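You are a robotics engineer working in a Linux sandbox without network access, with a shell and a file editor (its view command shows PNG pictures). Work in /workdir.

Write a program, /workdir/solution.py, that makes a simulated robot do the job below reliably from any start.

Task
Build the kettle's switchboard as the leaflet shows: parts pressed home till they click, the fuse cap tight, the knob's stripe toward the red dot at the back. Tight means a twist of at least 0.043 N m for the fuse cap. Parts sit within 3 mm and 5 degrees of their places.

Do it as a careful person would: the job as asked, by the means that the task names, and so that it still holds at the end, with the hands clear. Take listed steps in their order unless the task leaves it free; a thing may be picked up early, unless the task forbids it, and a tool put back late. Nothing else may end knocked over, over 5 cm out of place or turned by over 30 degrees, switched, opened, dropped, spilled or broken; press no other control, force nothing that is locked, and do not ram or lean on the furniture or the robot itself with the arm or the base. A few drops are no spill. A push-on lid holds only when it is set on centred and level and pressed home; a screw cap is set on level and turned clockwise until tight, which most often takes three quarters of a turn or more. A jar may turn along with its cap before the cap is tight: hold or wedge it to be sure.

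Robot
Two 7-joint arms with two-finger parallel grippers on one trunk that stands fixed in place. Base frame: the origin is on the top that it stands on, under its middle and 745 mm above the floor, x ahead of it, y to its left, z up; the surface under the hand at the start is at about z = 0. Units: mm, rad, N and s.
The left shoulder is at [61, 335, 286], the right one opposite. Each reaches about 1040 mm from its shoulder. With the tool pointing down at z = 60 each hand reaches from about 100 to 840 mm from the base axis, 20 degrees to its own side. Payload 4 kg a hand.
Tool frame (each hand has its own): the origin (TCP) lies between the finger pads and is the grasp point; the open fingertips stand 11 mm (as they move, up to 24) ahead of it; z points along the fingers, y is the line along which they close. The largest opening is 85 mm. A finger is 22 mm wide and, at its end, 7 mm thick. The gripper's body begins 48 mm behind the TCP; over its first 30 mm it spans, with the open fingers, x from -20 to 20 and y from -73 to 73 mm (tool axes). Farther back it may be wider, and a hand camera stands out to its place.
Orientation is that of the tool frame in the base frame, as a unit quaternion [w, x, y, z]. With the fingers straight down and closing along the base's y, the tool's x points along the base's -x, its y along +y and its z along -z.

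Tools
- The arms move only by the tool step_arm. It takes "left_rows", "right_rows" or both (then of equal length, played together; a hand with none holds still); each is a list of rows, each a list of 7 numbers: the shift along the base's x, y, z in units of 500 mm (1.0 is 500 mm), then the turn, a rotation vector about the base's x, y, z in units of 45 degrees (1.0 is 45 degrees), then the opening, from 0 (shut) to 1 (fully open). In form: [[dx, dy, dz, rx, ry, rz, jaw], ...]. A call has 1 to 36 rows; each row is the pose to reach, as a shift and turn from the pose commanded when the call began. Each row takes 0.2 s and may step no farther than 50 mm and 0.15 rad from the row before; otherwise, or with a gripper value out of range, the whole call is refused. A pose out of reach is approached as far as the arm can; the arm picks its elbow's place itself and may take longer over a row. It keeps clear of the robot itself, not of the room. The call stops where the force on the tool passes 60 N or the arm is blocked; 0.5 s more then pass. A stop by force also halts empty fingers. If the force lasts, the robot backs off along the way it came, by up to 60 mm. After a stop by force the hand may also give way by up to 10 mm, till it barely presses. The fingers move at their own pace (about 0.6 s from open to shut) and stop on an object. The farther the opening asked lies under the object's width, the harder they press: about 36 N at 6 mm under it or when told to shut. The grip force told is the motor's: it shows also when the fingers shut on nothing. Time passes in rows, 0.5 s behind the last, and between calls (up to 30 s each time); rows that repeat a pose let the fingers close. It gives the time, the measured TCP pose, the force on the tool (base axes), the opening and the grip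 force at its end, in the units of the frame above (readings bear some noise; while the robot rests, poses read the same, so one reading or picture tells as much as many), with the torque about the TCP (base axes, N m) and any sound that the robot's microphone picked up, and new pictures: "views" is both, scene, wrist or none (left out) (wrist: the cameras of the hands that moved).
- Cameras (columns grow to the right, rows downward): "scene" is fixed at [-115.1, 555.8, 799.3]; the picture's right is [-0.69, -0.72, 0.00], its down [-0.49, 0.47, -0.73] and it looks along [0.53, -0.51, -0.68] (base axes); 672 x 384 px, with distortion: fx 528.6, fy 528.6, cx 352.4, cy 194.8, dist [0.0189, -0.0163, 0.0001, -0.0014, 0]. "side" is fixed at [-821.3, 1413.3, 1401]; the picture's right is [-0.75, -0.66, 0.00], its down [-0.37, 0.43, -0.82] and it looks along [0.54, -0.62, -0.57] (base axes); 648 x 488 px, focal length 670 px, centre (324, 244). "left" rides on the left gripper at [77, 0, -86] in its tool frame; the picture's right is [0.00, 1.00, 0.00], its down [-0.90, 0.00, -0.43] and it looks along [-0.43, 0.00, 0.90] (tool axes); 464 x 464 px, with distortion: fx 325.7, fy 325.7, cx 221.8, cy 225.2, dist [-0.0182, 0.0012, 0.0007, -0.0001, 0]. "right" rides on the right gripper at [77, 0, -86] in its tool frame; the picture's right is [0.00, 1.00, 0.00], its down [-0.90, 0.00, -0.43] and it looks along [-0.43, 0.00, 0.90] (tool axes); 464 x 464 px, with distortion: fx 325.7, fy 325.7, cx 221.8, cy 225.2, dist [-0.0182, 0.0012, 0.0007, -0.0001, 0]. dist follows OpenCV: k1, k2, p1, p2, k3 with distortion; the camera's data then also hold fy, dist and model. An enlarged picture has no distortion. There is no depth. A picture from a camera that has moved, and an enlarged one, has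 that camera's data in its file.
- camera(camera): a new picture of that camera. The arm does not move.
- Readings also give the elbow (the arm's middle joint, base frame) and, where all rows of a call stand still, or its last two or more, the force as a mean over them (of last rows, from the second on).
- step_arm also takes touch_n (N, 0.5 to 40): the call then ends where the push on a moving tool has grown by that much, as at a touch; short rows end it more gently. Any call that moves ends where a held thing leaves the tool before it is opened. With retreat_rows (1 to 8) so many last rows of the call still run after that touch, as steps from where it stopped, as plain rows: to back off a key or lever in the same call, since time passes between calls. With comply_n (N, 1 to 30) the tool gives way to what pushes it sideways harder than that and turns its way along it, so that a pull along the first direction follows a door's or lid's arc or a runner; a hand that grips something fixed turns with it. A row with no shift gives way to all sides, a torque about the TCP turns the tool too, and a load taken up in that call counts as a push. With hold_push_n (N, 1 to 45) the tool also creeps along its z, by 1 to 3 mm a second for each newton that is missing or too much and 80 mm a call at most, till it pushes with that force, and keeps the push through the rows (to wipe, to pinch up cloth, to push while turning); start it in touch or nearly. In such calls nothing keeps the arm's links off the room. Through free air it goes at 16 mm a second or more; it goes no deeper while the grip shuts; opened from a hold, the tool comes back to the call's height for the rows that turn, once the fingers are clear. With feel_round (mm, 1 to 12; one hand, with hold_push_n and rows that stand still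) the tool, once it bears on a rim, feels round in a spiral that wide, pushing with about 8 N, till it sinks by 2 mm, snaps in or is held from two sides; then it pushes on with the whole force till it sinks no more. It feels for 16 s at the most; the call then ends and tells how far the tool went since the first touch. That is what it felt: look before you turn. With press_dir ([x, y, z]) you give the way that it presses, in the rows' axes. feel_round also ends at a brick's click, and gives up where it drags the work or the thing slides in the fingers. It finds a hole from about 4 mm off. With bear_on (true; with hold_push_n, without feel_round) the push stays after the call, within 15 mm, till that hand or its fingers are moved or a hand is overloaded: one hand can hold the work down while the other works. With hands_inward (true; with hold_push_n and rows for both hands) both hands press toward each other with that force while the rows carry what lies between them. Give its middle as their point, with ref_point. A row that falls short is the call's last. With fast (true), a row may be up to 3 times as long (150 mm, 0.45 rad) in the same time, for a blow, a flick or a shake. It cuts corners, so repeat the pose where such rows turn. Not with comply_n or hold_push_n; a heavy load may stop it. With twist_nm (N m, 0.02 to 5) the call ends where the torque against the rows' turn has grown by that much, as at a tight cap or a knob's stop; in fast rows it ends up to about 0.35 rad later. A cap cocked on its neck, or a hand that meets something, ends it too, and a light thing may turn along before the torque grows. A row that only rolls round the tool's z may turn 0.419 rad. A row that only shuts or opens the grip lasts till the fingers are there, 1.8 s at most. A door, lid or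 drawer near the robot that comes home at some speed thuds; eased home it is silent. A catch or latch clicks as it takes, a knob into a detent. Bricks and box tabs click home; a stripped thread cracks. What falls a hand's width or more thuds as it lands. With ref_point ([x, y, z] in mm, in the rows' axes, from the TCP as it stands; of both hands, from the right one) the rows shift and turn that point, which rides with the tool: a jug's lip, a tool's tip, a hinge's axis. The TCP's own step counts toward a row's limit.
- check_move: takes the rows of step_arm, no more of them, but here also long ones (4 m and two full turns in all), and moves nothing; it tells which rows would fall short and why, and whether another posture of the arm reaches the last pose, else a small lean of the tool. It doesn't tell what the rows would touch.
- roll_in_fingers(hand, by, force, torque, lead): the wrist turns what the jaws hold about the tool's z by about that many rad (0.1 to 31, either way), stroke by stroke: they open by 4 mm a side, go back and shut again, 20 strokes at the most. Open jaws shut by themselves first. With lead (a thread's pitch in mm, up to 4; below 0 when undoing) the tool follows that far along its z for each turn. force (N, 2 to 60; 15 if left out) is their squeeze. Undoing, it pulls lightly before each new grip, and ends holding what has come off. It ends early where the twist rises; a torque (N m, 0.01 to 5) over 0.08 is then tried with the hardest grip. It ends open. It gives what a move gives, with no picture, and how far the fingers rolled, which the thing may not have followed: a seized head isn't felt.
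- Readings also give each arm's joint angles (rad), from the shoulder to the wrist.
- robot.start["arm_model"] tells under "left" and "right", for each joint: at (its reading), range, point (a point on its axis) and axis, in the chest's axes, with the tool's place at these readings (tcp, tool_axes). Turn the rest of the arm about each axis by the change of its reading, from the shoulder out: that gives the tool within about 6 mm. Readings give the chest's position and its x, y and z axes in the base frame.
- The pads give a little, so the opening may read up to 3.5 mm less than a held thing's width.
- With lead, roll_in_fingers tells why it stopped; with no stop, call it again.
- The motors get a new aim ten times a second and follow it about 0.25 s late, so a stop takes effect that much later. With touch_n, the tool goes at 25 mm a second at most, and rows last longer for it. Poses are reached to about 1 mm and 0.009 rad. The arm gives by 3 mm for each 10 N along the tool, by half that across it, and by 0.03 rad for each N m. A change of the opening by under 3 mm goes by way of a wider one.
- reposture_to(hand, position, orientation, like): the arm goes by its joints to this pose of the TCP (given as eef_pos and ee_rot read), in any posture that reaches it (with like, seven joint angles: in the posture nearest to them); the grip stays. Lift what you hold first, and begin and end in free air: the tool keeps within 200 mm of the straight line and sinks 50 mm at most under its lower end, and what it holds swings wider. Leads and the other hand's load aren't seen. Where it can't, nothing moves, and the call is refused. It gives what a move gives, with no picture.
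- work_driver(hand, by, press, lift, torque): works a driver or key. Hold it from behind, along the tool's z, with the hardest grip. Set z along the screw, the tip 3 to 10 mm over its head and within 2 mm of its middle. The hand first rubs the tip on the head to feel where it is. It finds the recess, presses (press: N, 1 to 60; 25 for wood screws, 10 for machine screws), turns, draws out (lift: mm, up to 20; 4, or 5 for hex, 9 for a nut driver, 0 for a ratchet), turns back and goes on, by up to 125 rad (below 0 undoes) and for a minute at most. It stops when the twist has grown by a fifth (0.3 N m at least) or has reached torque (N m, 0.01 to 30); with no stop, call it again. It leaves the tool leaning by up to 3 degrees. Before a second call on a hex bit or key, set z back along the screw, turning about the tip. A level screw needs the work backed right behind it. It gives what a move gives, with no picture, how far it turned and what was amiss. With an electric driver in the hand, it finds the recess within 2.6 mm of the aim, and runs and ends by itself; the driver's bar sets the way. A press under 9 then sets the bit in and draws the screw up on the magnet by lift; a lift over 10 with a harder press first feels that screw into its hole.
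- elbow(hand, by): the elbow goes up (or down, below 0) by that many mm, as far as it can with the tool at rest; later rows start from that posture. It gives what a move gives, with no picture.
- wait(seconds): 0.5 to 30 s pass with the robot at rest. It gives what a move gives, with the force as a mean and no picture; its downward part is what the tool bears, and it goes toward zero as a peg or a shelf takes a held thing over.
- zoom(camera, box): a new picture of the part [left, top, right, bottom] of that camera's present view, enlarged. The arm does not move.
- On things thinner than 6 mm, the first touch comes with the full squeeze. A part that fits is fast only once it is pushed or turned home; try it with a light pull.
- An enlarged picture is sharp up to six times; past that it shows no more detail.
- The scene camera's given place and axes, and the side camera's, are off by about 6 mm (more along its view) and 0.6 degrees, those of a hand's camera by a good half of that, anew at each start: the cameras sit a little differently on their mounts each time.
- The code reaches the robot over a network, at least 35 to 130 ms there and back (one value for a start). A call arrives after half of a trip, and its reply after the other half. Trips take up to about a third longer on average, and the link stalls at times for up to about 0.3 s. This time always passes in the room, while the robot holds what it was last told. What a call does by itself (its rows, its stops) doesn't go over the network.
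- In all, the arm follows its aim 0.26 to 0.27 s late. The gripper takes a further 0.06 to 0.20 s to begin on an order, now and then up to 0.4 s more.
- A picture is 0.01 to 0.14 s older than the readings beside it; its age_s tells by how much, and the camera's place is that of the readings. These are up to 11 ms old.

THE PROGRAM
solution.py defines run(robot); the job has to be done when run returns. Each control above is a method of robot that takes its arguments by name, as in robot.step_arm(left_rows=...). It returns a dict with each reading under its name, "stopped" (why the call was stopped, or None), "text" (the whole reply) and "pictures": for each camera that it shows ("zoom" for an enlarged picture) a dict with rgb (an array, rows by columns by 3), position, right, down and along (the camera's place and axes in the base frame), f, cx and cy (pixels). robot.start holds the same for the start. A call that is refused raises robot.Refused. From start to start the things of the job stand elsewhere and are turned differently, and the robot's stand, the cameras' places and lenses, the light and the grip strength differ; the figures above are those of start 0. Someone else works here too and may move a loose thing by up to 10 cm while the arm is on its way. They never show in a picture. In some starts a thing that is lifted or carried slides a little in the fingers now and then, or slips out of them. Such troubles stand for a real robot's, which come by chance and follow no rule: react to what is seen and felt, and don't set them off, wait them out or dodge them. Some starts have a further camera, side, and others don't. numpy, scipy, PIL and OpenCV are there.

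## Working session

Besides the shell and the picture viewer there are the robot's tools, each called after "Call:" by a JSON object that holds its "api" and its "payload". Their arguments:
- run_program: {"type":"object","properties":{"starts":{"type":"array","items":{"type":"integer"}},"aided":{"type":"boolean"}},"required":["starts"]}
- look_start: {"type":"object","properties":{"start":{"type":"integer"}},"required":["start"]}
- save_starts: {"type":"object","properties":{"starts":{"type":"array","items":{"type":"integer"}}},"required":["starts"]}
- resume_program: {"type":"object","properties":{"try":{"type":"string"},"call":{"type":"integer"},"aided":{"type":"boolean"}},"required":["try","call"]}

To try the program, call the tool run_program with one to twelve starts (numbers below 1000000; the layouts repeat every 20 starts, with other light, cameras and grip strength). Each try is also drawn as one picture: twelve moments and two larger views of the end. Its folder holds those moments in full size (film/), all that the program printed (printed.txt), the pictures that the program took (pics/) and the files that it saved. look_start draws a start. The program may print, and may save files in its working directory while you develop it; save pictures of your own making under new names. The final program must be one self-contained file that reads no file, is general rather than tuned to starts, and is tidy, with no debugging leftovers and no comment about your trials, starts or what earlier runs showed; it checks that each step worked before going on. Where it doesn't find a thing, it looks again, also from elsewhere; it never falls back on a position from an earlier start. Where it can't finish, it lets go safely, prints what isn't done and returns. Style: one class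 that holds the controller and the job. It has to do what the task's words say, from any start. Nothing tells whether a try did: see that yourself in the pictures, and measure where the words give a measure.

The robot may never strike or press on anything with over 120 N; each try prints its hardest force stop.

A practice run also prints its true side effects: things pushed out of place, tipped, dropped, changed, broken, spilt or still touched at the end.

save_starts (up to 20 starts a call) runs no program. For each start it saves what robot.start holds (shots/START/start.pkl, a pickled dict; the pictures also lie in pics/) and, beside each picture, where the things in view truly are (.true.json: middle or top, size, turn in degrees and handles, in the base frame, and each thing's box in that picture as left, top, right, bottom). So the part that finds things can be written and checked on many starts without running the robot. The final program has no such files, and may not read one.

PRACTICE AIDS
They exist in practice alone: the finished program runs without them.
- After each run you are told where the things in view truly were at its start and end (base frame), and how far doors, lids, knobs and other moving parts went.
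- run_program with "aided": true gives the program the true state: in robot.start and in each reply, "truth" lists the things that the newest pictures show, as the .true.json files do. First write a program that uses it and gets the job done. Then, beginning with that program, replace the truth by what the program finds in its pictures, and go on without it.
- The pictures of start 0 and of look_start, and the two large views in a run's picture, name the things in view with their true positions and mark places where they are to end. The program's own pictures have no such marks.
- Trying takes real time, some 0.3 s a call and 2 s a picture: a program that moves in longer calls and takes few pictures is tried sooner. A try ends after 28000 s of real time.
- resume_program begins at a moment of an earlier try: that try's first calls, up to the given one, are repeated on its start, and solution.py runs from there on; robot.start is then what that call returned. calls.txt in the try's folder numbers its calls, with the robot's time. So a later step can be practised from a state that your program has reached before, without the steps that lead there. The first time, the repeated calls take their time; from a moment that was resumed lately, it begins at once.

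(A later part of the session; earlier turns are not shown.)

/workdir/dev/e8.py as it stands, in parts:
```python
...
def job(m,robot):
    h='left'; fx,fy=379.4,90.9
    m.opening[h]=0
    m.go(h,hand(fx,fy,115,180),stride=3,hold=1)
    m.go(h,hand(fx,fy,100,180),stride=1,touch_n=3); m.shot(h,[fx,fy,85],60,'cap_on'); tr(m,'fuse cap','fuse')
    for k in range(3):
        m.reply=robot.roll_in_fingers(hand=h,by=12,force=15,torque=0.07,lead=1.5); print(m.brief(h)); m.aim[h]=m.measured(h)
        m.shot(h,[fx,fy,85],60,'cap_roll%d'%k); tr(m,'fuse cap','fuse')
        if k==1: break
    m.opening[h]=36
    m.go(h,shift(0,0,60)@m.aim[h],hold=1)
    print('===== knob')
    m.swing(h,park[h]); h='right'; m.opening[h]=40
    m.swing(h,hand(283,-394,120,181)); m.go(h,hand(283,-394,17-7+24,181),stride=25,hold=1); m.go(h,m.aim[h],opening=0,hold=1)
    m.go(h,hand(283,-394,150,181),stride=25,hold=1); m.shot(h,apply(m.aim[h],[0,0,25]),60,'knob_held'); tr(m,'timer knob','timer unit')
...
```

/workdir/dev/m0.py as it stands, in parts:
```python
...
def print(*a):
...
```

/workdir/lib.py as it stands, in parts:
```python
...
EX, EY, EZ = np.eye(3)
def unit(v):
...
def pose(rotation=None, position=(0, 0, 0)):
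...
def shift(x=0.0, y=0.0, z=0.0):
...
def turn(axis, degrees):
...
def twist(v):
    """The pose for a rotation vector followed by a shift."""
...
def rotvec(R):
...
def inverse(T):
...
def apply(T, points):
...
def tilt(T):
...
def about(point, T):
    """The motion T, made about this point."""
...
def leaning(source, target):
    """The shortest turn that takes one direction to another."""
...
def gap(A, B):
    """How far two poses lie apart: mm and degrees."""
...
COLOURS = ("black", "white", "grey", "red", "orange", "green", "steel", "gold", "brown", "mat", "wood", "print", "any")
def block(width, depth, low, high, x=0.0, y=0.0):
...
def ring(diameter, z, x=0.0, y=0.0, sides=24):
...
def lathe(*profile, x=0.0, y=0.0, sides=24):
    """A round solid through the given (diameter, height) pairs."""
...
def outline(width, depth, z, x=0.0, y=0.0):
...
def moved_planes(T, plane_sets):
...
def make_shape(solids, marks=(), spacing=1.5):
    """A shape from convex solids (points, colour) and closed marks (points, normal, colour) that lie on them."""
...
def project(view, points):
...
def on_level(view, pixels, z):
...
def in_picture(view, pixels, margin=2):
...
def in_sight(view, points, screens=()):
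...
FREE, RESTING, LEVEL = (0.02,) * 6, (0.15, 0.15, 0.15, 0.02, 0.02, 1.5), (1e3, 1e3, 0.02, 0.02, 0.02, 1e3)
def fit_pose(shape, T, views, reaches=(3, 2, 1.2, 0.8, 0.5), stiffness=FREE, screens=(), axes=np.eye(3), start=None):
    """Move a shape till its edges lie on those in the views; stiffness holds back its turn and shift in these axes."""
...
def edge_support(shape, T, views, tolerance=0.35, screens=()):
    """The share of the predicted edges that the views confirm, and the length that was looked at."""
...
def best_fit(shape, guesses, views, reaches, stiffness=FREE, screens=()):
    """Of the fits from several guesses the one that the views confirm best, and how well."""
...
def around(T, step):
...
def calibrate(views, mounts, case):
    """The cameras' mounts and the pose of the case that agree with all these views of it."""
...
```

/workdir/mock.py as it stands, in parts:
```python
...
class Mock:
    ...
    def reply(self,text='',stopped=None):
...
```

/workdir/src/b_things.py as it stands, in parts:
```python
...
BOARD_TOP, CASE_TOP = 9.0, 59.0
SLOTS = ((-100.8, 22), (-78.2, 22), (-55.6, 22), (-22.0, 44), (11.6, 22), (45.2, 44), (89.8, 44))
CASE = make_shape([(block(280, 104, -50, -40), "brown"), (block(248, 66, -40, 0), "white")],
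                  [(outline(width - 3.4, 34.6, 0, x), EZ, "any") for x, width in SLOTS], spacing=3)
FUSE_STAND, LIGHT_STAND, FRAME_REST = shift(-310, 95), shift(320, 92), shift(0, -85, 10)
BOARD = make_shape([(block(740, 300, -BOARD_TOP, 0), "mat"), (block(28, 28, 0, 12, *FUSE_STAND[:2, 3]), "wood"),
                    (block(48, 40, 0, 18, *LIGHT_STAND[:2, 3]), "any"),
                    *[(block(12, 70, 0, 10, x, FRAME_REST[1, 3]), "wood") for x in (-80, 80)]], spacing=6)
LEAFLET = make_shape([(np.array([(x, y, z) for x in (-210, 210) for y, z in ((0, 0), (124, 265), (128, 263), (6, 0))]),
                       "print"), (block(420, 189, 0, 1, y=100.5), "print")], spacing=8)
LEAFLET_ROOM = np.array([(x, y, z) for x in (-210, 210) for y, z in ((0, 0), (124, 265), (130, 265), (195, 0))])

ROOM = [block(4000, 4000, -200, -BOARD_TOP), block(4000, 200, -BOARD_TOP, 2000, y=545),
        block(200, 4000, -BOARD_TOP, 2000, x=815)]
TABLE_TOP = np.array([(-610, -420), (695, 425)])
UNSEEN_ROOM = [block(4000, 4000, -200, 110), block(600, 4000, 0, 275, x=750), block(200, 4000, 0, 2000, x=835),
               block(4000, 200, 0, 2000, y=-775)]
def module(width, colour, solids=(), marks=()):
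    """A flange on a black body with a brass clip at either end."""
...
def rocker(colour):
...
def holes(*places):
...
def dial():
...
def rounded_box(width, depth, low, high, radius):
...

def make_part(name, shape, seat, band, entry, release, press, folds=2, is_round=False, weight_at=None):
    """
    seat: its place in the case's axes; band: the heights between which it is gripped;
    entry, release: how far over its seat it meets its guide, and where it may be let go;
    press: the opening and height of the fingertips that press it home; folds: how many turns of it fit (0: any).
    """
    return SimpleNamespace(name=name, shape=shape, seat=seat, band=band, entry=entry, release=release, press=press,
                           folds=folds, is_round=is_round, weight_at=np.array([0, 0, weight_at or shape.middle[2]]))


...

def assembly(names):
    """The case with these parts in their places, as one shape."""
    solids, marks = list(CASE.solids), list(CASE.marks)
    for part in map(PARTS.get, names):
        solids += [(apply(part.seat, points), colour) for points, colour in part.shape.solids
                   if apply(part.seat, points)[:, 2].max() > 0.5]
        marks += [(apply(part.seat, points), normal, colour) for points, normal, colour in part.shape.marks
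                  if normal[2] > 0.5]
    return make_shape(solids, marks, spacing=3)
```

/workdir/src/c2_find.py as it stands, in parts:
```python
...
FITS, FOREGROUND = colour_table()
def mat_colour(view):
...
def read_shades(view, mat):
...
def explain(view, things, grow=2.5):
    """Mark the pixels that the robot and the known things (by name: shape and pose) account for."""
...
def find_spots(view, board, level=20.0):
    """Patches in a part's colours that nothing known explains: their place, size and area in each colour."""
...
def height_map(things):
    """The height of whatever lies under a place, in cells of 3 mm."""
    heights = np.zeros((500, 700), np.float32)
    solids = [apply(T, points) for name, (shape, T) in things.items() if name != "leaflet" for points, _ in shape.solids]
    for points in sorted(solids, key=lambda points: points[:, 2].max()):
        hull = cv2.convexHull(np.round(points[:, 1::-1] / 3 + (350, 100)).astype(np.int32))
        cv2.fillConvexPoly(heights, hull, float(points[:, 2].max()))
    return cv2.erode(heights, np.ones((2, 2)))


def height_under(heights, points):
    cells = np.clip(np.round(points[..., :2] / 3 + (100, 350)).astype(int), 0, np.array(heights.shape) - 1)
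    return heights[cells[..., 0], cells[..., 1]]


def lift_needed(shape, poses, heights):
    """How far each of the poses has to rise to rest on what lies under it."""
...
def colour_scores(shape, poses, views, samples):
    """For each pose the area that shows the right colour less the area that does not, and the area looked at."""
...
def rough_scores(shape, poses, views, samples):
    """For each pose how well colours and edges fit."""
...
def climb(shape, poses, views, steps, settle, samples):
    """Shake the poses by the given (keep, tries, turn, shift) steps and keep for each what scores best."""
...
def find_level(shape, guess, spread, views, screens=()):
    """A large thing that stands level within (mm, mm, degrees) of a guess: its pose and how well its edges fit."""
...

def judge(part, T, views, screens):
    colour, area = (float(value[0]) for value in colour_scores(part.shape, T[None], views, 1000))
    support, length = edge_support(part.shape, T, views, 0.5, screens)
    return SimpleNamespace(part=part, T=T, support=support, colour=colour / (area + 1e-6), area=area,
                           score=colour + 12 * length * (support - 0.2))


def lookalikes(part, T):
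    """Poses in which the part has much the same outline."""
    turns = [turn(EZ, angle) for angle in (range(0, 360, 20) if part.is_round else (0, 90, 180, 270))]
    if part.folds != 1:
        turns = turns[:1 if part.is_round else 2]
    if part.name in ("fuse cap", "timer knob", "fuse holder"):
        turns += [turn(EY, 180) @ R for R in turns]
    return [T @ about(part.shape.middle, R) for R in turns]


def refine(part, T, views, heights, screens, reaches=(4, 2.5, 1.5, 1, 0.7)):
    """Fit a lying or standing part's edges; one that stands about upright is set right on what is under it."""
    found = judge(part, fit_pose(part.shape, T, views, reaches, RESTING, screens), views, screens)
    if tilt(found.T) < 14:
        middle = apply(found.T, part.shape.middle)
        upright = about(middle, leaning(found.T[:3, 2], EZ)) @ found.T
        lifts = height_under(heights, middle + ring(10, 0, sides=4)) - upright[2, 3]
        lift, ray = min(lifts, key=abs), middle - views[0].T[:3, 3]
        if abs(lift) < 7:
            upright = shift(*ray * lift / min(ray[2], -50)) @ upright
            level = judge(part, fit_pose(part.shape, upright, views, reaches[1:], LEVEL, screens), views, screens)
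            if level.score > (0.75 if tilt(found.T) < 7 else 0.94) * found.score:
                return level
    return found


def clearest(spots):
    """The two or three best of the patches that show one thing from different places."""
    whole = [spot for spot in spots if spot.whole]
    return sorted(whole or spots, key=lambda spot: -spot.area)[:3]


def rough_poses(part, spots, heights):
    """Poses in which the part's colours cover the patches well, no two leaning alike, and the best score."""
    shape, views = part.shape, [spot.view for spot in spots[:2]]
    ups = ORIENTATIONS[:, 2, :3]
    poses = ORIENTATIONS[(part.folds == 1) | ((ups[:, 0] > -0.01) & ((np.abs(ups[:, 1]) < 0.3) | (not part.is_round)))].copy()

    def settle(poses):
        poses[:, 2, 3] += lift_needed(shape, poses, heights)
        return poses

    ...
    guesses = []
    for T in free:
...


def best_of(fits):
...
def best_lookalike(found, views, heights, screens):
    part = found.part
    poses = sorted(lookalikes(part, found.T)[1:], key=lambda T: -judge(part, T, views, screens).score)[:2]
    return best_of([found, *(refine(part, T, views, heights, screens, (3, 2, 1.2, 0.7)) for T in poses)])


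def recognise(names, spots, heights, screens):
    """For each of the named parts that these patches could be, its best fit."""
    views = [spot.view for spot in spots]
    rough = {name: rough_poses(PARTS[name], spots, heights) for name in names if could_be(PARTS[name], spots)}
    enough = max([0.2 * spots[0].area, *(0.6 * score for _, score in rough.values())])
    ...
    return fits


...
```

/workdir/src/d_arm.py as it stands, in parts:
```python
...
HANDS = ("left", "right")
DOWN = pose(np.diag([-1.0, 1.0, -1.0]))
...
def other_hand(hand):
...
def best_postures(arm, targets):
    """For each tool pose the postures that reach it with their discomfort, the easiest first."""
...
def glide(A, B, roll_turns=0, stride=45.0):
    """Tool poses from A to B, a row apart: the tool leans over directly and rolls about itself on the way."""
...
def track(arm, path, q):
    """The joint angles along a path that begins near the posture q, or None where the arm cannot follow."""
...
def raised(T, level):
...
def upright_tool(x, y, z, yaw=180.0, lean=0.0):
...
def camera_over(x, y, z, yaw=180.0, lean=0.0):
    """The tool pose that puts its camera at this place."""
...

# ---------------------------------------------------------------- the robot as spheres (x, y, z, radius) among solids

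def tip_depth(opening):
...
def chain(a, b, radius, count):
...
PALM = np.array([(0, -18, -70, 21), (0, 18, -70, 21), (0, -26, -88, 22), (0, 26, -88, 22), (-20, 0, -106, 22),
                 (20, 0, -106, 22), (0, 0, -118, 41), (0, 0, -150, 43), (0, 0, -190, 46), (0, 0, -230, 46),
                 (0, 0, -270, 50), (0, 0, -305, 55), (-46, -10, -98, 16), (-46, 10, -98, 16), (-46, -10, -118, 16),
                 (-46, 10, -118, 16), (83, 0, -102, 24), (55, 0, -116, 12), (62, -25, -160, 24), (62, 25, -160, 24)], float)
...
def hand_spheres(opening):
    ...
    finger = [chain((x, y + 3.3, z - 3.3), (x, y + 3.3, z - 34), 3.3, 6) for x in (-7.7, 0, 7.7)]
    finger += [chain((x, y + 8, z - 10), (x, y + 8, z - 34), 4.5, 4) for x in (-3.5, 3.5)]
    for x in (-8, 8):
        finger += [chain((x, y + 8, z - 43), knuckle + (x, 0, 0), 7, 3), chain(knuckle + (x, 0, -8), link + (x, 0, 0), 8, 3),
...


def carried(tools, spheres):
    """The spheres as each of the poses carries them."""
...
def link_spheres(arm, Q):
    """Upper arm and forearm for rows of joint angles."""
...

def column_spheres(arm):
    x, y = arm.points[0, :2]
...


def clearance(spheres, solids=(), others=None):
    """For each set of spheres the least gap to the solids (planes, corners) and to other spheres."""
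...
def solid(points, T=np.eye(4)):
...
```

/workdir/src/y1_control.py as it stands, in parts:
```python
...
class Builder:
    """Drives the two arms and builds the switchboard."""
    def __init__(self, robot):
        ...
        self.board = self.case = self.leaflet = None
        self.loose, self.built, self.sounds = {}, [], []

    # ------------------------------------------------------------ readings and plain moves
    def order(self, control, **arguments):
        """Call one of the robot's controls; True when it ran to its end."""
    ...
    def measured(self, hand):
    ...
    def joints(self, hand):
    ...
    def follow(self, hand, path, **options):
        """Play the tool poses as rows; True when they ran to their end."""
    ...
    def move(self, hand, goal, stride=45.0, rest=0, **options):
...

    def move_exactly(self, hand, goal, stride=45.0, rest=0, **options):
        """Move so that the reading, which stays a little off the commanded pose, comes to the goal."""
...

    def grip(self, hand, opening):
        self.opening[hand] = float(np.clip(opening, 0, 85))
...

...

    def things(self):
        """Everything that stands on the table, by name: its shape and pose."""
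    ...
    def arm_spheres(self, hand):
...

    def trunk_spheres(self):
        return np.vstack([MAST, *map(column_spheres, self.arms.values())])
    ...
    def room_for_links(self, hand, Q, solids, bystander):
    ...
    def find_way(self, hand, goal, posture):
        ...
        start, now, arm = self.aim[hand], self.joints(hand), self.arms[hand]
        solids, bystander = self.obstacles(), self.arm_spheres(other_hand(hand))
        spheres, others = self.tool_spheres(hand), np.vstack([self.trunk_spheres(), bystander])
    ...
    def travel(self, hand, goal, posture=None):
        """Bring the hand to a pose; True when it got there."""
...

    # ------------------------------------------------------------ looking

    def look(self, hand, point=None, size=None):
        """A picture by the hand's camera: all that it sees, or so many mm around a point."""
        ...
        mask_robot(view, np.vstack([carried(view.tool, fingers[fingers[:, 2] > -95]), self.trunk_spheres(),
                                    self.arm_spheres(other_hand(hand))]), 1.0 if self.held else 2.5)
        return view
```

```bash
cd /workdir; python3 - <<'E'
p='src/b_things.py'; s=open(p).read()
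s=s.replace('''BOARD = make_shape([(block(740, 300, -BOARD_TOP, 0), "mat"), (block(28''','''BOARD = make_shape([(block(735.6, 295.6, -1, 0), "mat"), (block(28''')
s=s.replace('''ROOM = [block(4000, 4000, -200, -BOARD_TOP), block(4000, 200, -BOARD_TOP, 2000, y=545),
        block(200, 4000, -BOARD_TOP, 2000, x=815)]''','''ROOM = [block(4000, 4000, -200, -BOARD_TOP), block(740, 300, -BOARD_TOP, 0), block(4000, 200, -BOARD_TOP, 2000, y=545),
        block(200, 4000, -BOARD_TOP, 2000, x=815)]''')
s=s.replace("TABLE_TOP = np.array([(-610, -420), (695, 425)])","TABLE_TOP = np.array([(-610, -400), (680, 410)])")
a=s.index('def make_part'); b=s.index('def assembly')
s=s[:a]+'''def make_part(name, shape, seat, band, entry, release, press=None, folds=2, is_round=False, stand=None):
    """
    seat: its place in the case's axes; band: the heights between which it is gripped;
    entry, release: how far over its seat it meets its guide, and where it is let go;
    press: the opening and height of the fingertips that press it home, and their force;
    folds: how many turns of it fit (0: any); stand: its holder in the board's axes, if it cannot stand alone.
    """
    return SimpleNamespace(name=name, shape=shape, seat=seat, band=band, entry=entry, release=release, press=press,
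                           folds=folds, is_round=is_round, stand=stand)


def slot_part(name, slot, shape, top=31.0, folds=2):
    return make_part(name, shape, shift(SLOTS[slot][0], 0, -20), (20, 31), 20, 10, (22, top, 25), folds)


PARTS = {part.name: part for part in (
    slot_part("fuse holder", 0, module(22, "black", [(lathe((11.4, 31), (11.4, 37), (10.6, 38)), "black")],
                                       [(ring(8, 38, sides=16), EZ, None)])),
    slot_part("pilot lamp", 1, module(22, "orange", [(block(16, 30, 31, 33), "orange")]), 33),
    slot_part("red switch", 2, module(22, "red", rocker("red")), 33.7),
    slot_part("three-pin socket", 3, module(44, "white", marks=holes((7.4, 0, 11), (5.5, -9.5, -8), (5.5, 9.5, -8))), folds=1),
    slot_part("white switch", 4, module(22, "white", rocker("white")), 33.7),
    slot_part("two-pin socket", 5, module(44, "grey", marks=holes((5.9, -9.5, 0), (5.9, 9.5, 0)))),
    slot_part("timer unit", 6, module(44, "white", [(lathe((6, 31), (6, 40.5), (4, 42), sides=12), "steel")], dial()), folds=1),
    make_part("cover frame", make_shape([*[(block(246, 9.4, 0, 9, y=y), "gold") for y in (-25.3, 25.3)],
                                         *[(block(10.4, 41.2, 0, 9, x=x), "gold") for x in (-117.8, 117.8)]], spacing=3),
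              shift(), (0, 9), 11, 3, (45, 9, 30)),
    make_part("fuse", make_shape([(lathe((6, 0), (6, 35), sides=16), "steel")], spacing=1),
              shift(SLOTS[0][0], 0, -6.7), (0, 35), 24.7, 6, None, 0, True, FUSE_STAND),
    make_part("fuse cap", make_shape([(lathe((19.6, 0), (19.3, 21)), "black")], [(ring(12.6, 0), -EZ, None)]),
              shift(SLOTS[0][0], 0, 11), (0, 21), 7.5, 2.5, None, 0, True),
    make_part("timer knob", make_shape([(lathe((25.3, 0), (23.5, 17)), "black")],
                                       [(outline(2.6, 11, 17, 0, 5.6), EZ, "white"), (ring(6.4, 0, sides=12), -EZ, None)]),
              shift(SLOTS[6][0], 0, 11.3), (0, 17), 10.7, 3, (0, 17, 18), 1, True),
    make_part("night light", make_shape([(rounded_box(38, 34, 16, 38, 3), "green"),
                                         (lathe((27, 38), (26, 42), (21.5, 46), (12, 49), (3, 50)), "white"),
                                         *[(lathe((2.4, 0), (4.2, 2), (4.2, 16), x=x, sides=8), "any") for x in (-9.5, 9.5)]]),
              shift(SLOTS[5][0], 0, -5), (18, 36), 16, 7, (0, 50, 40), stand=LIGHT_STAND @ shift(z=1)))}
FRAME = PARTS["cover frame"]


def seats(part):
    """All the turns of a part's seat that are as good as one another."""
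    return [part.seat @ turn(EZ, angle) for angle in range(0, 360, 360 // (part.folds or 12))]


'''+s[b:]
open(p,'w').write(s)

p='src/c2_find.py'; s=open(p).read()
s=s.replace("    return cv2.erode(heights, np.ones((2, 2)))","    return heights")
a=s.index('def judge('); b=s.index('def lookalikes')
s=s[:a]+'''def surroundings(things):
    """What a part may rest on and hide behind."""
    return SimpleNamespace(heights=height_map(things), screens=[planes for name, (shape, T) in things.items() if name != "board"
                                                                for planes in moved_planes(T, shape.planes)])


def judge(part, T, views, scene):
    colour, area = (float(value[0]) for value in colour_scores(part.shape, T[None], views, 1000))
    support, length = edge_support(part.shape, T, views, 0.5, scene.screens)
    return SimpleNamespace(part=part, T=T, support=support, colour=colour / (area + 1e-6), area=area,
                           score=colour + 12 * length * (support - 0.2),
                           plausible=support > 0.36 and length > 30 and support + colour / (area + 1e-6) > 0.9)


'''+s[b:]
s=s.replace("views, heights, screens","views, scene").replace("T, views, screens).score","T, views, scene).score")
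s=s.replace("reaches, RESTING, screens), views, screens)","reaches, RESTING, scene.screens), views, scene)").replace("LEVEL, screens), views, screens)","LEVEL, scene.screens), views, scene)")
s=s.replace("lifts = height_under(heights,","lifts = height_under(scene.heights,")
s=s.replace("def recognise(names, spots, heights, screens):","def recognise(names, spots, scene):").replace("rough_poses(PARTS[name], spots, heights)","rough_poses(PARTS[name], spots, scene.heights)")
a=s.index('def clearest'); b=s.index('def rough_poses')
s=s[:a]+'''def group_spots(spots):
    """For each thing the two or three clearest patches that show it from different places."""
    groups = []
    for spot in sorted(spots, key=lambda spot: (not spot.whole, -spot.area)):
        group = min(groups, key=lambda group: np.linalg.norm(group[0].point - spot.point), default=None)
        if group is None or np.linalg.norm(group[0].point - spot.point) > max(20, 0.45 * group[0].size):
            groups.append([spot])
        elif spot.whole == group[0].whole and all(gap(spot.view.T, other.view.T)[0] > 20 for other in group):
            group.append(spot)
    return [group[:3] for group in groups]


'''+s[b:]
s+='''

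def identify(names, spots, scene):
    """Share the named parts out among the patches: the fits that are plausible, by name."""
    fits = [recognise(names, group, scene) for group in group_spots(spots)]
    scores = np.array([[fit[name].score if name in fit and fit[name].plausible else 0 for name in names] for fit in fits])
    pairs = zip(*linear_sum_assignment(scores, maximize=True)) if fits else ()
    return {names[k]: fits[i][names[k]] for i, k in pairs if scores[i, k] > 0.8 * scores[i].max()}


def find_frame(near, views, scene):
    """The cover frame, wherever it lies around a place."""
    def settle(poses):
        poses[:, 2, 3] += lift_needed(FRAME.shape, poses, scene.heights)
        return poses

    offsets = np.random.default_rng(0).uniform(-1, 1, (4000, 3)) * (150, 150, 90)
    poses = np.array([near] + [shift(x, y) @ near @ turn(EZ, yaw) for x, y, yaw in offsets])
    steps = [(keep, 12, (size / 3, size / 3, size / 3), (size, size, 0)) for keep, size in ((80, 12), (40, 8), (20, 5), (10, 3), (5, 2))]
    poses = climb(FRAME.shape, settle(poses), views, steps, settle, 200)
    return best_of(refine(FRAME, T, views, scene, (8, 5, 3, 2, 1.2)) for T in (near, *poses[:3]))
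'''
open(p,'w').write(s)

p='src/d_arm.py'; s=open(p).read()
s=s.replace('''    finger += [chain((x, y + 8, z - 10), (x, y + 8, z - 34), 4.5, 4) for x in (-3.5, 3.5)]
''','''    finger += [chain((x, y + 1, z - 1), (x, y + 5.6, z - 1), 1, 2) for x in (-10, 10)]
    finger += [chain((x, y + 8, z - 10), (x, y + 8, z - 34), 4.5, 4) for x in (-3.5, 3.5)]
''')
s=s.replace('''# ---------------------------------------------------------------- the robot as spheres''','''PARKED = {"left": upright_tool(330, 450, 300), "right": upright_tool(330, -450, 300)}
STATIONS = [(hand, camera_over(x, side * y - 20, 430, lean=lean)) for hand, side in zip(HANDS, (1, -1))
            for x, y, lean in ((430, 400, 25), (430, 140, 25), (300, 140, 0), (300, 400, 0))]
FURTHER_STATIONS = [(hand, camera_over(x, side * y - 20, 400, 180 + side * yaw, lean)) for hand, side in zip(HANDS, (1, -1))
                    for x, y, yaw, lean in ((500, 480, 0, 35), (480, 280, -50, 25), (380, 0, -70, 15), (230, 0, 0, 20),
                                            (260, 230, 0, 10), (250, 560, 0, 15))]


# ---------------------------------------------------------------- the robot as spheres''')
open(p,'w').write(s)
E
cat > src/e_grasps.py <<'E'
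# ---------------------------------------------------------------- ways to hold a part

BACK_OFF, LEAST_ROOM, STEEPEST, SPARE = 45.0, 1.2, 70.0, 7.0


def slant(tool):
    """How far a tool leans from straight down, in degrees."""
    return 180 - tilt(tool)


def holds_for(part, T):
    """For each direction from which the fingers can take a part at T: tool poses in the part's axes and their costs."""
    low, high = part.band
    lying = part.is_round and 30 < tilt(T) < 150
    offsets = np.array([*itertools.product((40,) if part is FRAME else (0, -7, 7), np.arange(4, 20, 1.5))])
    for azimuth in np.arange(0, 360, 30 if part.is_round else 90) + lying * np.degrees(np.arctan2(T[2, 1], T[2, 0])):
        width, breadth = part.shape.size[:2] if azimuth % 180 else part.shape.size[1::-1]
        half = 2.5 if part.is_round else breadth / 2 - 0.5
        face = np.array([(x, 0, z) for x in np.arange(-half, half + 0.1) for z in np.arange(low + 0.5, high) - (low + high) / 2])
        for lean in (0,) if part is FRAME else range(-180, 180, 15):
            direction = turn(EY, lean) @ DOWN
            centred = turn(EZ, azimuth) @ shift(z=(low + high) / 2) @ direction
            if width > 70 or slant(T @ centred) > STEEPEST:
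                continue
            x, _, z = (face @ direction[:3, :3]).T
            slides, tips = offsets[:, 0], z.min() - 0.5 + offsets[:, 1]
            covered = ((np.abs(x - slides[:, None]) <= 11) & (z < tips[:, None] - 1)).sum(1)
            costs = np.where(covered > 12, -0.5 * np.log(covered / 200 + 1e-6), np.inf) + 0.015 * np.abs(slides - slides[0])
            yield SimpleNamespace(width=width, costs=costs, tools=np.array(
                [centred @ shift(slide, 0, tip - tip_depth(width)) for slide, tip in zip(slides, tips)]))


def working_spheres(width, spare=SPARE):
    """The hand, both shut on a thing and opened a little, with more of a margin around its body."""
    spheres = np.vstack([hand_spheres(width), hand_spheres(width + spare)[:-len(PALM)]])
    spheres[:, 3] += np.clip(-spheres[:, 2] / 14, 0, 7)
    return spheres


def cramp(tools, spheres, solids, others):
    """A cost for each tool pose by how little room the hand has there and on its way out."""
    room = clearance(carried(tools, spheres), solids, others)
    fine = room > LEAST_ROOM
    if fine.any():
        way_out = tools[fine, None] @ np.array([shift(z=-BACK_OFF * share) for share in (0.3, 0.6, 1)])
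        room[fine] = np.minimum(room[fine], clearance(carried(way_out, spheres), solids, others).min(1))
    return np.where(room > LEAST_ROOM, 1 / (np.abs(room) + 1), np.inf)


def steps_to_upright(T):
    return int(tilt(T) > 45) + int(tilt(T) > 112)


def set_on(part, spot, turned):
    """The pose of a part that rests, turned so, on a spot."""
    corners = part.shape.corners @ turned[:3, :3].T
    return pose(turned[:3, :3], spot - [*(turned[:2, :3] @ part.shape.middle), corners[:, 2].min()])


def resting_places(part, T, spots):
    """Poses in which a part that lies at T can be set down for a new grip, with what the detour costs."""
    ups = [EX, -EX] + [EY, -EY] * (not part.is_round) + [EZ] * (part.stand is None)
    if part.is_round:
        ups[:2] = unit(ring(2, 0, sides=12) @ turn(EZ, -np.degrees(np.arctan2(T[2, 1], T[2, 0])))[:3, :3])
    for (rank, spot), up, yaw in itertools.product(enumerate(spots), ups, range(0, 360, 45)):
        place = set_on(part, spot, turn(EZ, yaw) @ leaning(up, EZ))
        steps = steps_to_upright(place)
        if up @ T[2, :3] > -0.3 or steps == 0:
            awkward = steps * 0.4 * (1 + place[0, 2]) + 0.3 * abs(up[1]) * (part.stand is None and not part.is_round)
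            yield place, 1.5 * (1 + steps) + 4 * (steps >= steps_to_upright(T)) + 0.15 * rank + awkward
E
cat > src/y2_search.py <<'E'

    # ------------------------------------------------------------ finding the workplace and the parts

    def survey(self):
        for hand in HANDS:
            self.move(hand, raised(self.aim[hand], 330))
        for hand in HANDS * 2:
            self.park(hand)
        views = self.find_workplace()
        self.calibrate_cameras()
        for view in views:
            view.T = view.tool @ self.mount[view.hand]
        self.board = best_fit(BOARD, around(self.board, 4), views, (8, 5, 3, 2, 1.5), LEVEL)[0]
        self.leaflet = best_fit(LEAFLET, around(self.leaflet, 4), views, (8, 5, 3, 2, 1.5), LEVEL)[0]
        self.last_seen[FRAME.name] = self.board @ FRAME_REST

    def find_workplace(self):
        """Find the board, the case and the leaflet; gives the views that show them."""
        views = []
        for pair in ((1, 5), (2, 6), (0, 4), (3, 7)):
            views += [self.look(hand) for hand, station in (STATIONS[i] for i in pair) if self.go(hand, station)]
            for view in views:
                if self.mat.get(view.hand) is None:
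                    self.mat[view.hand] = mat_colour(view)
            if any(self.mat.get(hand) is None for hand in HANDS):
                continue
            for view in views:
                read_shades(view, self.mat[view.hand])
            mat = np.vstack([on_level(view, np.argwhere(FITS[COLOURS.index("mat")][view.shade] > 0.7)[::20, ::-1], BOARD_TOP)
                             for view in views])
            x, y, _ = np.percentile(mat, (2, 98), 0).mean(0)
            board, board_support = find_level(BOARD, shift(x, y, BOARD_TOP) @ turn(EZ, -90), (50, 90, 15), views)
            case, case_support = find_level(CASE, board @ shift(0, 40, CASE_TOP - BOARD_TOP), (110, 110, 20), views)
            if min(board_support, case_support) > 0.25:
                self.leaflet = find_level(LEAFLET, board @ shift(90, 175, -BOARD_TOP), (70, 200, 10), views)[0]
                self.board, self.case = board, case
                return views
        raise RuntimeError("the case on its board is not to be seen")

    def calibrate_cameras(self):
        """Learn how the cameras sit on the hands by looking at the case from far and near."""
        for _ in range(3):
            x, y, _ = self.case[:3, 3]
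            views = []
            for hand, side, far in (("right", -1, STATIONS[5][1]), ("left", 1, STATIONS[1][1])):
                if self.go(hand, far):
                    views.append(self.look(hand, self.case[:3, 3], 340))
                for near in (camera_over(x + 60, y, 290), camera_over(x, y - side * 80, 270, 90 * side)):
                    if any(self.go(hand, shift(-back) @ near) for back in (0, 40, 80)):
                        views.append(self.look(hand))
            mounts, case, hands = calibrate(views, self.mount, self.case)
            for view in views:
                view.T = view.tool @ mounts[view.hand]
            agreeing = [view.hand for view in views if edge_support(CASE, case, [view], 1.0)[0] > 0.4]
            if all(min(hands.count(hand), agreeing.count(hand)) >= 2 for hand in HANDS) and len(agreeing) >= len(hands):
                self.mount, self.case = mounts, case
                return
            self.find_case()
        raise RuntimeError("the cameras do not agree on where the case is")

    def find_case(self):
        """Look for the case afresh, from high up."""
        shape, views = assembly(self.built), []
        for hand, station in (STATIONS[i] for i in (1, 5, 6, 2)):
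            if self.go(hand, station):
                views.append(self.look(hand))
                case, support = find_level(shape, self.case, (110, 110, 30), views)
                if support > 0.45:
                    self.case = case
                    return
        raise RuntimeError("the case is not to be seen")

    def missing(self):
        return [name for name in PARTS if name not in self.loose and name not in self.built]

    def forget(self, name):
        if name in self.loose:
            self.last_seen[name] = self.loose.pop(name)

    def search(self, part):
        """Look for a part, first where it last was and then all over the table; other parts are noted on the way."""
        rounds = [STATIONS, FURTHER_STATIONS]
        if part.name in self.last_seen:
            place = self.last_seen[part.name][:2, 3]
            rounds.insert(0, sorted(STATIONS, key=lambda station: np.linalg.norm(station[1][:2, 3] - (40, 0) - place))[:2])
        close_views = []
        for stations in rounds:
            wide_views = [self.scan(hand, part, close_views) for hand, station in stations if self.go(hand, station)]
            if FRAME.name in self.missing():
                self.locate_frame(wide_views)
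            self.name_spots(close_views)
            if part.name in self.loose:
                return
        raise RuntimeError(f"the {part.name} is not to be seen")

    def scan(self, hand, wanted, close_views):
        """Look around from here, and closely at whatever is not accounted for; gives the wide view."""
        wide = self.look(hand)
        explain(wide, self.things(but=self.loose), 4)
        for name, T in list(self.loose.items()):
            colour, area = colour_scores(PARTS[name].shape, T[None], [wide], 300)
            if area[0] > 250 and colour[0] < -0.3 * area[0]:
                self.forget(name)
        for part in map(PARTS.get, self.missing()):
            if part.stand is not None:
                self.check_places(hand, wide, part, [self.board @ part.stand])
        if wanted.name in self.last_seen and wanted.name not in self.loose:
            heights = np.arange(0, wanted.entry - 2, 4)
            self.check_places(hand, wide, wanted, [shift(z=height) @ self.case @ wanted.seat for height in heights])
        explain(wide, self.things(), 4)
        for spot in find_spots(wide, self.board):
            earlier = [view for view in close_views if view.clear and np.linalg.norm(view.aim - spot.point) < 20]
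            if len(earlier) < (3 if spot.whole else 1):
                view = self.look(hand, spot.point, max(90, spot.size + 30))
                view.aim, view.clear = spot.point, spot.whole
                close_views.append(view)
        return wide

    def check_places(self, hand, wide, part, places):
        """Note a part if it stands in one of these poses, which lie close together."""
        scene = surroundings(self.things())
        corners = apply(places[0], part.shape.corners)
        if in_sight(wide, corners[corners[:, 2] > corners[:, 2].max() - 12], scene.screens).all():
            views = [self.look(hand, apply(places[0], part.shape.middle), max(90, 1.3 * part.shape.size.max()))]
            found = best_of(judge(part, fit_pose(part.shape, T, views, (2.5, 1.5, 1, 0.7), LEVEL, scene.screens), views, scene)
                            for T in places)
            if found.plausible and np.linalg.norm((found.T - places[0])[:2, 3]) < 3:
                self.loose[part.name] = found.T

    def locate_frame(self, views):
        things = self.things()
        for view in views:
            explain(view, things, 0)
        place = self.last_seen[FRAME.name]
        found = find_frame(shift(*place[:3, 3]) @ turn(EZ, np.degrees(np.arctan2(place[1, 0], place[0, 0]))), views, surroundings(things))
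        if found.support > 0.4:
            self.loose[FRAME.name] = found.T

    def name_spots(self, views):
        """Recognise missing parts in close views; each one found makes its neighbours easier to make out."""
        found = True
        while found and set(self.missing()) - {FRAME.name}:
            things = self.things()
            spots = []
            for view in views:
                explain(view, things)
                spots += [spot for spot in find_spots(view, self.board) if spot.whole or np.linalg.norm(spot.point - view.aim) < 35]
            found = identify([name for name in self.missing() if name != FRAME.name], spots, surroundings(things))
            self.loose.update({name: fit.T for name, fit in found.items()})

    def look_at_part(self, hand, part, T):
        """Fit a part close up near the pose where it should be."""
        scene = surroundings(self.things(but=[part.name]))
        views = [self.look(hand, apply(T, part.shape.middle), 1.3 * part.shape.size.max() + 40)]
        found = refine(part, T, views, scene)
        if found.support < 0.55:
            steps = [(keep, 30, (size, size, size), (size, size, size / 3)) for keep, size in ((1, 5), (8, 4), (6, 2), (3, 1))]
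            guesses = climb(part.shape, T[None], views, steps, lambda poses: poses, 200)
            found = best_of([found, *(refine(part, guess, views, scene) for guess in guesses)])
        other = found if part is FRAME else best_lookalike(found, views, scene)
        return other if other.score > 1.03 * found.score else found
E
cat > src/y3_plan.py <<'E'

    # ------------------------------------------------------------ choosing a hand and a grip

    def free_spots(self, part, near):
        """A few flat places with room around them, within easy reach and not far from a point."""
        heights = height_map(self.things(but=[part.name]))
        spots = np.array([(x, y, 0.0) for x in range(200, 500, 12) for y in range(-400, 360, 12)])
        levels = height_under(heights, spots[:, None] + ring(66, 0, sides=12))
        spots[:, 2] = levels[:, 0]
        tall = [(planes, corners) for planes, corners in self.obstacles(but=[part.name]) if corners[:, 2].max() > BOARD_TOP + 1]
        room = clearance(np.c_[spots + 10 * EZ, np.full(len(spots), 35)][:, None], tall)
        merit = room - 0.03 * np.linalg.norm(spots - near, axis=1) - 0.3 * np.maximum(0, spots[:, 0] - self.leaflet[0, 3] + 130)
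        chosen = []
        for i in np.argsort(-merit):
            if len(chosen) < 3 and room[i] > 3 and np.ptp(levels[i]) < 1 and all(np.linalg.norm(spots[i] - spot) > 90 for spot in chosen):
                chosen.append(spots[i])
        return chosen

    def destinations(self, part, T):
        """Where a part that lies at T may be taken: its seat, or a place for a new grip."""
        steepest = STEEPEST if part.stand is not None else 20 if part.press else 5
        for seat in seats(part):
            yield SimpleNamespace(T=shift(z=part.release) @ self.case @ seat, seat=seat, cost=0, steepest=steepest, weight=2.5)
        if part is not FRAME:
            for place, cost in resting_places(part, T, self.free_spots(part, T[:3, 3])):
                yield SimpleNamespace(T=shift(z=0.6) @ place, seat=None, cost=cost, steepest=STEEPEST, weight=0.6)

    def reach(self, hand, tool, solids):
        """The easiest posture in which an arm works at a tool pose and backs off from it, and its cost."""
        arm, bystander = self.arms[hand], self.parked_spheres[other_hand(hand)]
        if clearance(carried(np.array([tool, tool @ shift(z=-BACK_OFF)]), PALM), (), bystander).min() > 20:
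            for cost, posture in best_postures(arm, [tool])[0][:6:2]:
                Q = track(arm, [shift(z=20) @ tool, tool @ shift(z=-BACK_OFF)], posture)
                if Q is not None and self.room_for_links(hand, np.vstack([posture, Q]), solids, bystander).min() > 12:
                    return Q[-1], cost
        return None, np.inf

    def plan(self, part):
        """The hand, the grip and the destination that bring a loose part on at the least cost."""
        T, solids, trunk = self.loose[part.name], self.obstacles(but=[part.name]), self.trunk_spheres()
        destinations, options, postures = list(self.destinations(part, T)), [], {}
        for hold in holds_for(part, T):
            hold.spheres = working_spheres(hold.width)
            hold.costs += cramp(T @ hold.tools, hold.spheres, solids, trunk) + 0.6 * (slant(T @ hold.tools[0]) / 45) ** 2
            for goal in destinations if np.isfinite(hold.costs).any() else ():
                lean = slant(goal.T @ hold.tools[0])
                if lean < goal.steepest:
                    options.append((hold.costs.min() + goal.cost + goal.weight * (lean / 45) ** 2, hold, goal))

        def posture_for(hand, tool):
            key = (hand, *np.round(tool[:3, :3] * 20).flat, *np.round(tool[:3, 3] / 12))
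            if key not in postures:
                postures[key] = self.reach(hand, tool, solids)
            return postures[key]

        best = SimpleNamespace(cost=np.inf)
        for least, hold, goal in sorted(options, key=lambda option: option[0]):
            if least > best.cost - 0.3:
                break
            costs = least - hold.costs.min() + hold.costs + cramp(goal.T @ hold.tools, hold.spheres, solids, trunk)
            grasp = hold.tools[costs.argmin()]
            for hand in HANDS:
                cost = costs.min() + 0.1 * self.is_parked(hand) + 1.5 * sum(
                    failed == hand and gap(tool, T @ grasp) < (40, 0) and gap(tool, T @ grasp)[1] < 25 for failed, tool in self.failures)
                ends = []
                for tool in (T @ grasp, goal.T @ grasp):
                    if cost < best.cost:
                        ends.append(posture_for(hand, tool))
                        cost += ends[-1][1]
                if cost < best.cost:
                    cost += 0.04 * np.abs(ends[0][0] - ends[1][0]).sum()
                if cost < best.cost:
                    best = SimpleNamespace(cost=cost, part=part, hand=hand, grasp=grasp, width=hold.width, goal=goal,
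                                           first_posture=ends[0][0], second_posture=ends[1][0])
        if np.isinf(best.cost):
            self.forget(part.name)
            raise RuntimeError("no hand can get at it")
        best.spare = next((spare for spare in (18, 14, 10) if cramp((T @ best.grasp)[None], working_spheres(best.width, spare + 4),
                                                                   solids, trunk)[0] < np.inf), SPARE)
        return best
E
cat > src/y4_job.py <<'E'

    # ------------------------------------------------------------ picking and placing

    def settle(self, hand, goal, tolerance=0.3):
        """Creep till the hand's reading agrees with the goal."""
        for _ in range(4):
            away, turned = gap(self.measured(hand), goal)
            if away < tolerance and turned < tolerance / 2:
                return
            self.move_exactly(hand, goal, stride=6)

    def feel_way(self, hand, goal, force=6, slow=12.0):
        """Move straight to a goal, slowly over the last stretch; False where something is touched before."""
        aim = self.corrected(hand, goal)
        path = glide(self.aim[hand], aim, stride=1.5)
        fast = max(0, len(path) - int(slow / 1.5))
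        return self.follow(hand, path[:fast][::-3][::-1] + path[fast:], touch_n=force)

    def check_hold(self):
        held = self.held
        if abs(self.width(held.hand) - held.width) > min(4.5, 0.6 * held.width):
            self.last_seen[held.part.name], self.held = self.measured(held.hand) @ held.T, None
            raise RuntimeError("it is not in the fingers")

    def pick(self, plan):
        """Take a part up as planned; False if it turns out to lie differently."""
        part, hand = plan.part, plan.hand
        self.failures.append((hand, self.loose[part.name] @ plan.grasp))
        self.opening[hand] = min(85.0, plan.width + plan.spare)
        if not self.go(hand, self.loose[part.name] @ plan.grasp @ shift(z=-BACK_OFF), plan.first_posture):
            raise RuntimeError("the way to it is barred")
        found = self.look_at_part(hand, part, self.loose[part.name])
        if not found.plausible:
            self.failures.pop()
            self.forget(part.name)
            raise RuntimeError("it is no longer where it was")
        away, turned = gap(found.T @ plan.grasp, self.loose[part.name] @ plan.grasp)
        self.loose[part.name], tool = found.T, found.T @ plan.grasp
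        room = clearance(carried(tool, working_spheres(plan.width)), self.obstacles(but=[part.name]))
        if away > 8 or turned > 12 or room < 0.5:
            self.failures.pop()
            return False
        self.move_exactly(hand, tool @ shift(z=0.2 * -BACK_OFF - 18), stride=20)
        if not self.feel_way(hand, tool):
            self.forget(part.name)
            raise RuntimeError("the fingers met something")
        self.settle(hand, tool, 0.8)
        self.grip(hand, 0)
        miss = inverse(self.measured(hand)) @ tool
        in_hand = twist([0, rotvec(miss)[1], 0, miss[0, 3], 0, miss[2, 3]]) @ inverse(plan.grasp)
        self.held = SimpleNamespace(hand=hand, part=part, T=in_hand, width=plan.width, sure=tilt(found.T) < 0.5)
        self.forget(part.name)
        self.check_hold()
        self.move(hand, shift(z=30) @ self.aim[hand], stride=8)
        self.check_hold()
        return True

    def carry(self, goal, posture=None):
        """Bring the held part to a pose."""
        held = self.held
        for _ in range(2):
            arrived = self.travel(held.hand, goal @ inverse(held.T), posture)
            self.check_hold()
            if arrived:
                return
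        raise RuntimeError("the way with it is barred")

    def sight_held(self, views):
        """Measure how the part lies in the fingers."""
        held = self.held
        shape, tool = held.part.shape, self.measured(held.hand)
        screens, expected = surroundings(self.things()).screens, tool @ held.T
        spin = 0.2 if held.part.is_round else 8

        def fit(guess, pitch, depth):
            T = fit_pose(shape, guess, views, (2.5, 1.5, 1, 0.7, 0.5), (8, pitch, spin, 0.02, 0.02, depth), screens, tool[:3, :3])
            return edge_support(shape, T, views, 0.4, screens)[0], T

        slips = np.array([tool @ about((0, 0, tip_depth(held.width) - 4), shift(x, 0, z) @ turn(EY, angle)) @ held.T
                          for x, z, angle in itertools.product(range(-10, 11, 2), range(-4, 13, 2), range(-30, 31, 5))])
        likeliest = slips[np.argsort(-rough_scores(shape, slips, views, 150))[:3]]
        support, T = fit(expected, *((8, 3) if held.sure else (0.5, 0.7)))
        free_support, free = max((fit(guess, 0.1, 0.1) for guess in (expected, *likeliest)), key=lambda item: item[0])
        if free_support > support + 0.1:
            support, T, held.sure = free_support, free, False
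        if support < 0.25:
            raise RuntimeError("it cannot be made out in the fingers")
        held.T = inverse(tool) @ T

    def sight_case(self, views):
        """Measure where the case is, past whatever the hand holds."""
        shape, held = assembly(self.built), self.held
        screens = moved_planes(self.measured(held.hand) @ held.T, held.part.shape.planes) if held else ()
        case, support = best_fit(shape, [self.case], views, (2.5, 1.5, 1, 0.7, 0.5), LEVEL, screens)
        if support < 0.4:
            case, support = best_fit(shape, [case, *around(self.case, 4)], views, (6, 4, 2.5, 1.5, 1, 0.5), LEVEL, screens)
        if support > 0.25:
            self.case = case
        return support > 0.25

    def let_go(self):
        """Open the fingers a little and note where the part was left."""
        held, self.held = self.held, None
        self.loose[held.part.name] = self.measured(held.hand) @ held.T
        self.grip(held.hand, held.width + SPARE)

    def back_off(self, hand):
        self.move(hand, self.aim[hand] @ shift(z=-BACK_OFF), stride=12)

    def put_down(self, place, posture=None):
        """Set the held part down in a pose."""
        held = self.held
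        self.carry(shift(z=35) @ place, posture)
        self.sight_held([self.look(held.hand, apply(shift(z=35) @ place, held.part.shape.middle), 1.6 * held.part.shape.size.max())])
        self.move_exactly(held.hand, shift(z=20) @ place @ inverse(held.T), stride=10)
        self.feel_way(held.hand, shift(z=-1.5) @ place @ inverse(held.T), force=4)
        self.check_hold()
        self.let_go()
        self.back_off(held.hand)

    def recover(self):
        """After a mishap: set down what is held and lift the hands clear."""
        if self.held:
            hand, part = self.held.hand, self.held.part
            T = self.measured(hand) @ self.held.T
            self.move(hand, shift(z=float(np.clip(CASE_TOP + 45 - T[2, 3], 0, 60))) @ self.aim[hand], stride=8)
            turned = T if tilt(T) > 25 else leaning(T[:3, 2], EZ) @ T
            places = [self.board @ FRAME_REST @ seat for seat in seats(FRAME)] if part is FRAME else [
                set_on(part, spot, turned) for spot in self.free_spots(part, T[:3, 3])]
            for place in sorted(places, key=lambda place: round(gap(place, T)[1] / 90)):
                try:
                    if self.held and self.travel(hand, shift(z=30) @ place @ inverse(self.held.T)):
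                        self.check_hold()
                        self.feel_way(hand, shift(z=-6) @ place @ inverse(self.held.T), force=4, slow=24)
                        self.let_go()
                except RuntimeError:
                    break
            if self.held:
                self.feel_way(hand, shift(z=-self.aim[hand][2, 3]) @ self.aim[hand], force=4, slow=0)
                self.let_go()
            self.forget(part.name)
        for hand in HANDS:
            if self.aim[hand][2, 3] < 125:
                self.back_off(hand)

    # ------------------------------------------------------------ fitting

    def insert(self, plan):
        """Bring the held part into its guide and leave it there."""
        held, part, hand = self.held, plan.part, plan.hand

        def over(height):
            return shift(z=height) @ self.case @ plan.goal.seat @ inverse(held.T)

        def height():
            return (self.measured(hand) @ held.T - self.case @ part.seat)[2, 3]

        def sight(close):
            self.check_hold()
            views = [self.look(hand)]
            if close:
                for end in (-95, 0, 95) if part is FRAME else (0,):
                    point = apply(self.measured(hand) @ held.T, part.shape.middle + end * EX)
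                    if in_picture(views[0], project(views[0], point)[0], -40):
                        views.append(self.look(hand, point, 80))
            self.sight_held(views[-1:] if part is not FRAME else views)
            if not self.sight_case(views):
                self.recover()
                self.find_case()
                raise RuntimeError("the case was not where it had been")

        hover = 42 - part.seat[2, 3]
        self.carry(shift(z=hover) @ self.case @ plan.goal.seat, plan.second_posture)
        sight(False)
        self.move_exactly(hand, over(hover - 3), stride=10)
        self.feel_way(hand, over(part.entry + 4), slow=0)
        for nudge in ((0, 0), (0, 0), (0, 0), (1, 0), (-1, 0), (0, 1), (0, -1)):
            sight(True)
            aside = shift(*self.case[:3, :2] @ nudge * (0.6 if part is FRAME else 1.2))
            self.settle(hand, aside @ over(part.entry + 2.5))
            self.feel_way(hand, aside @ over(part.release), force=5, slow=30)
            self.check_hold()
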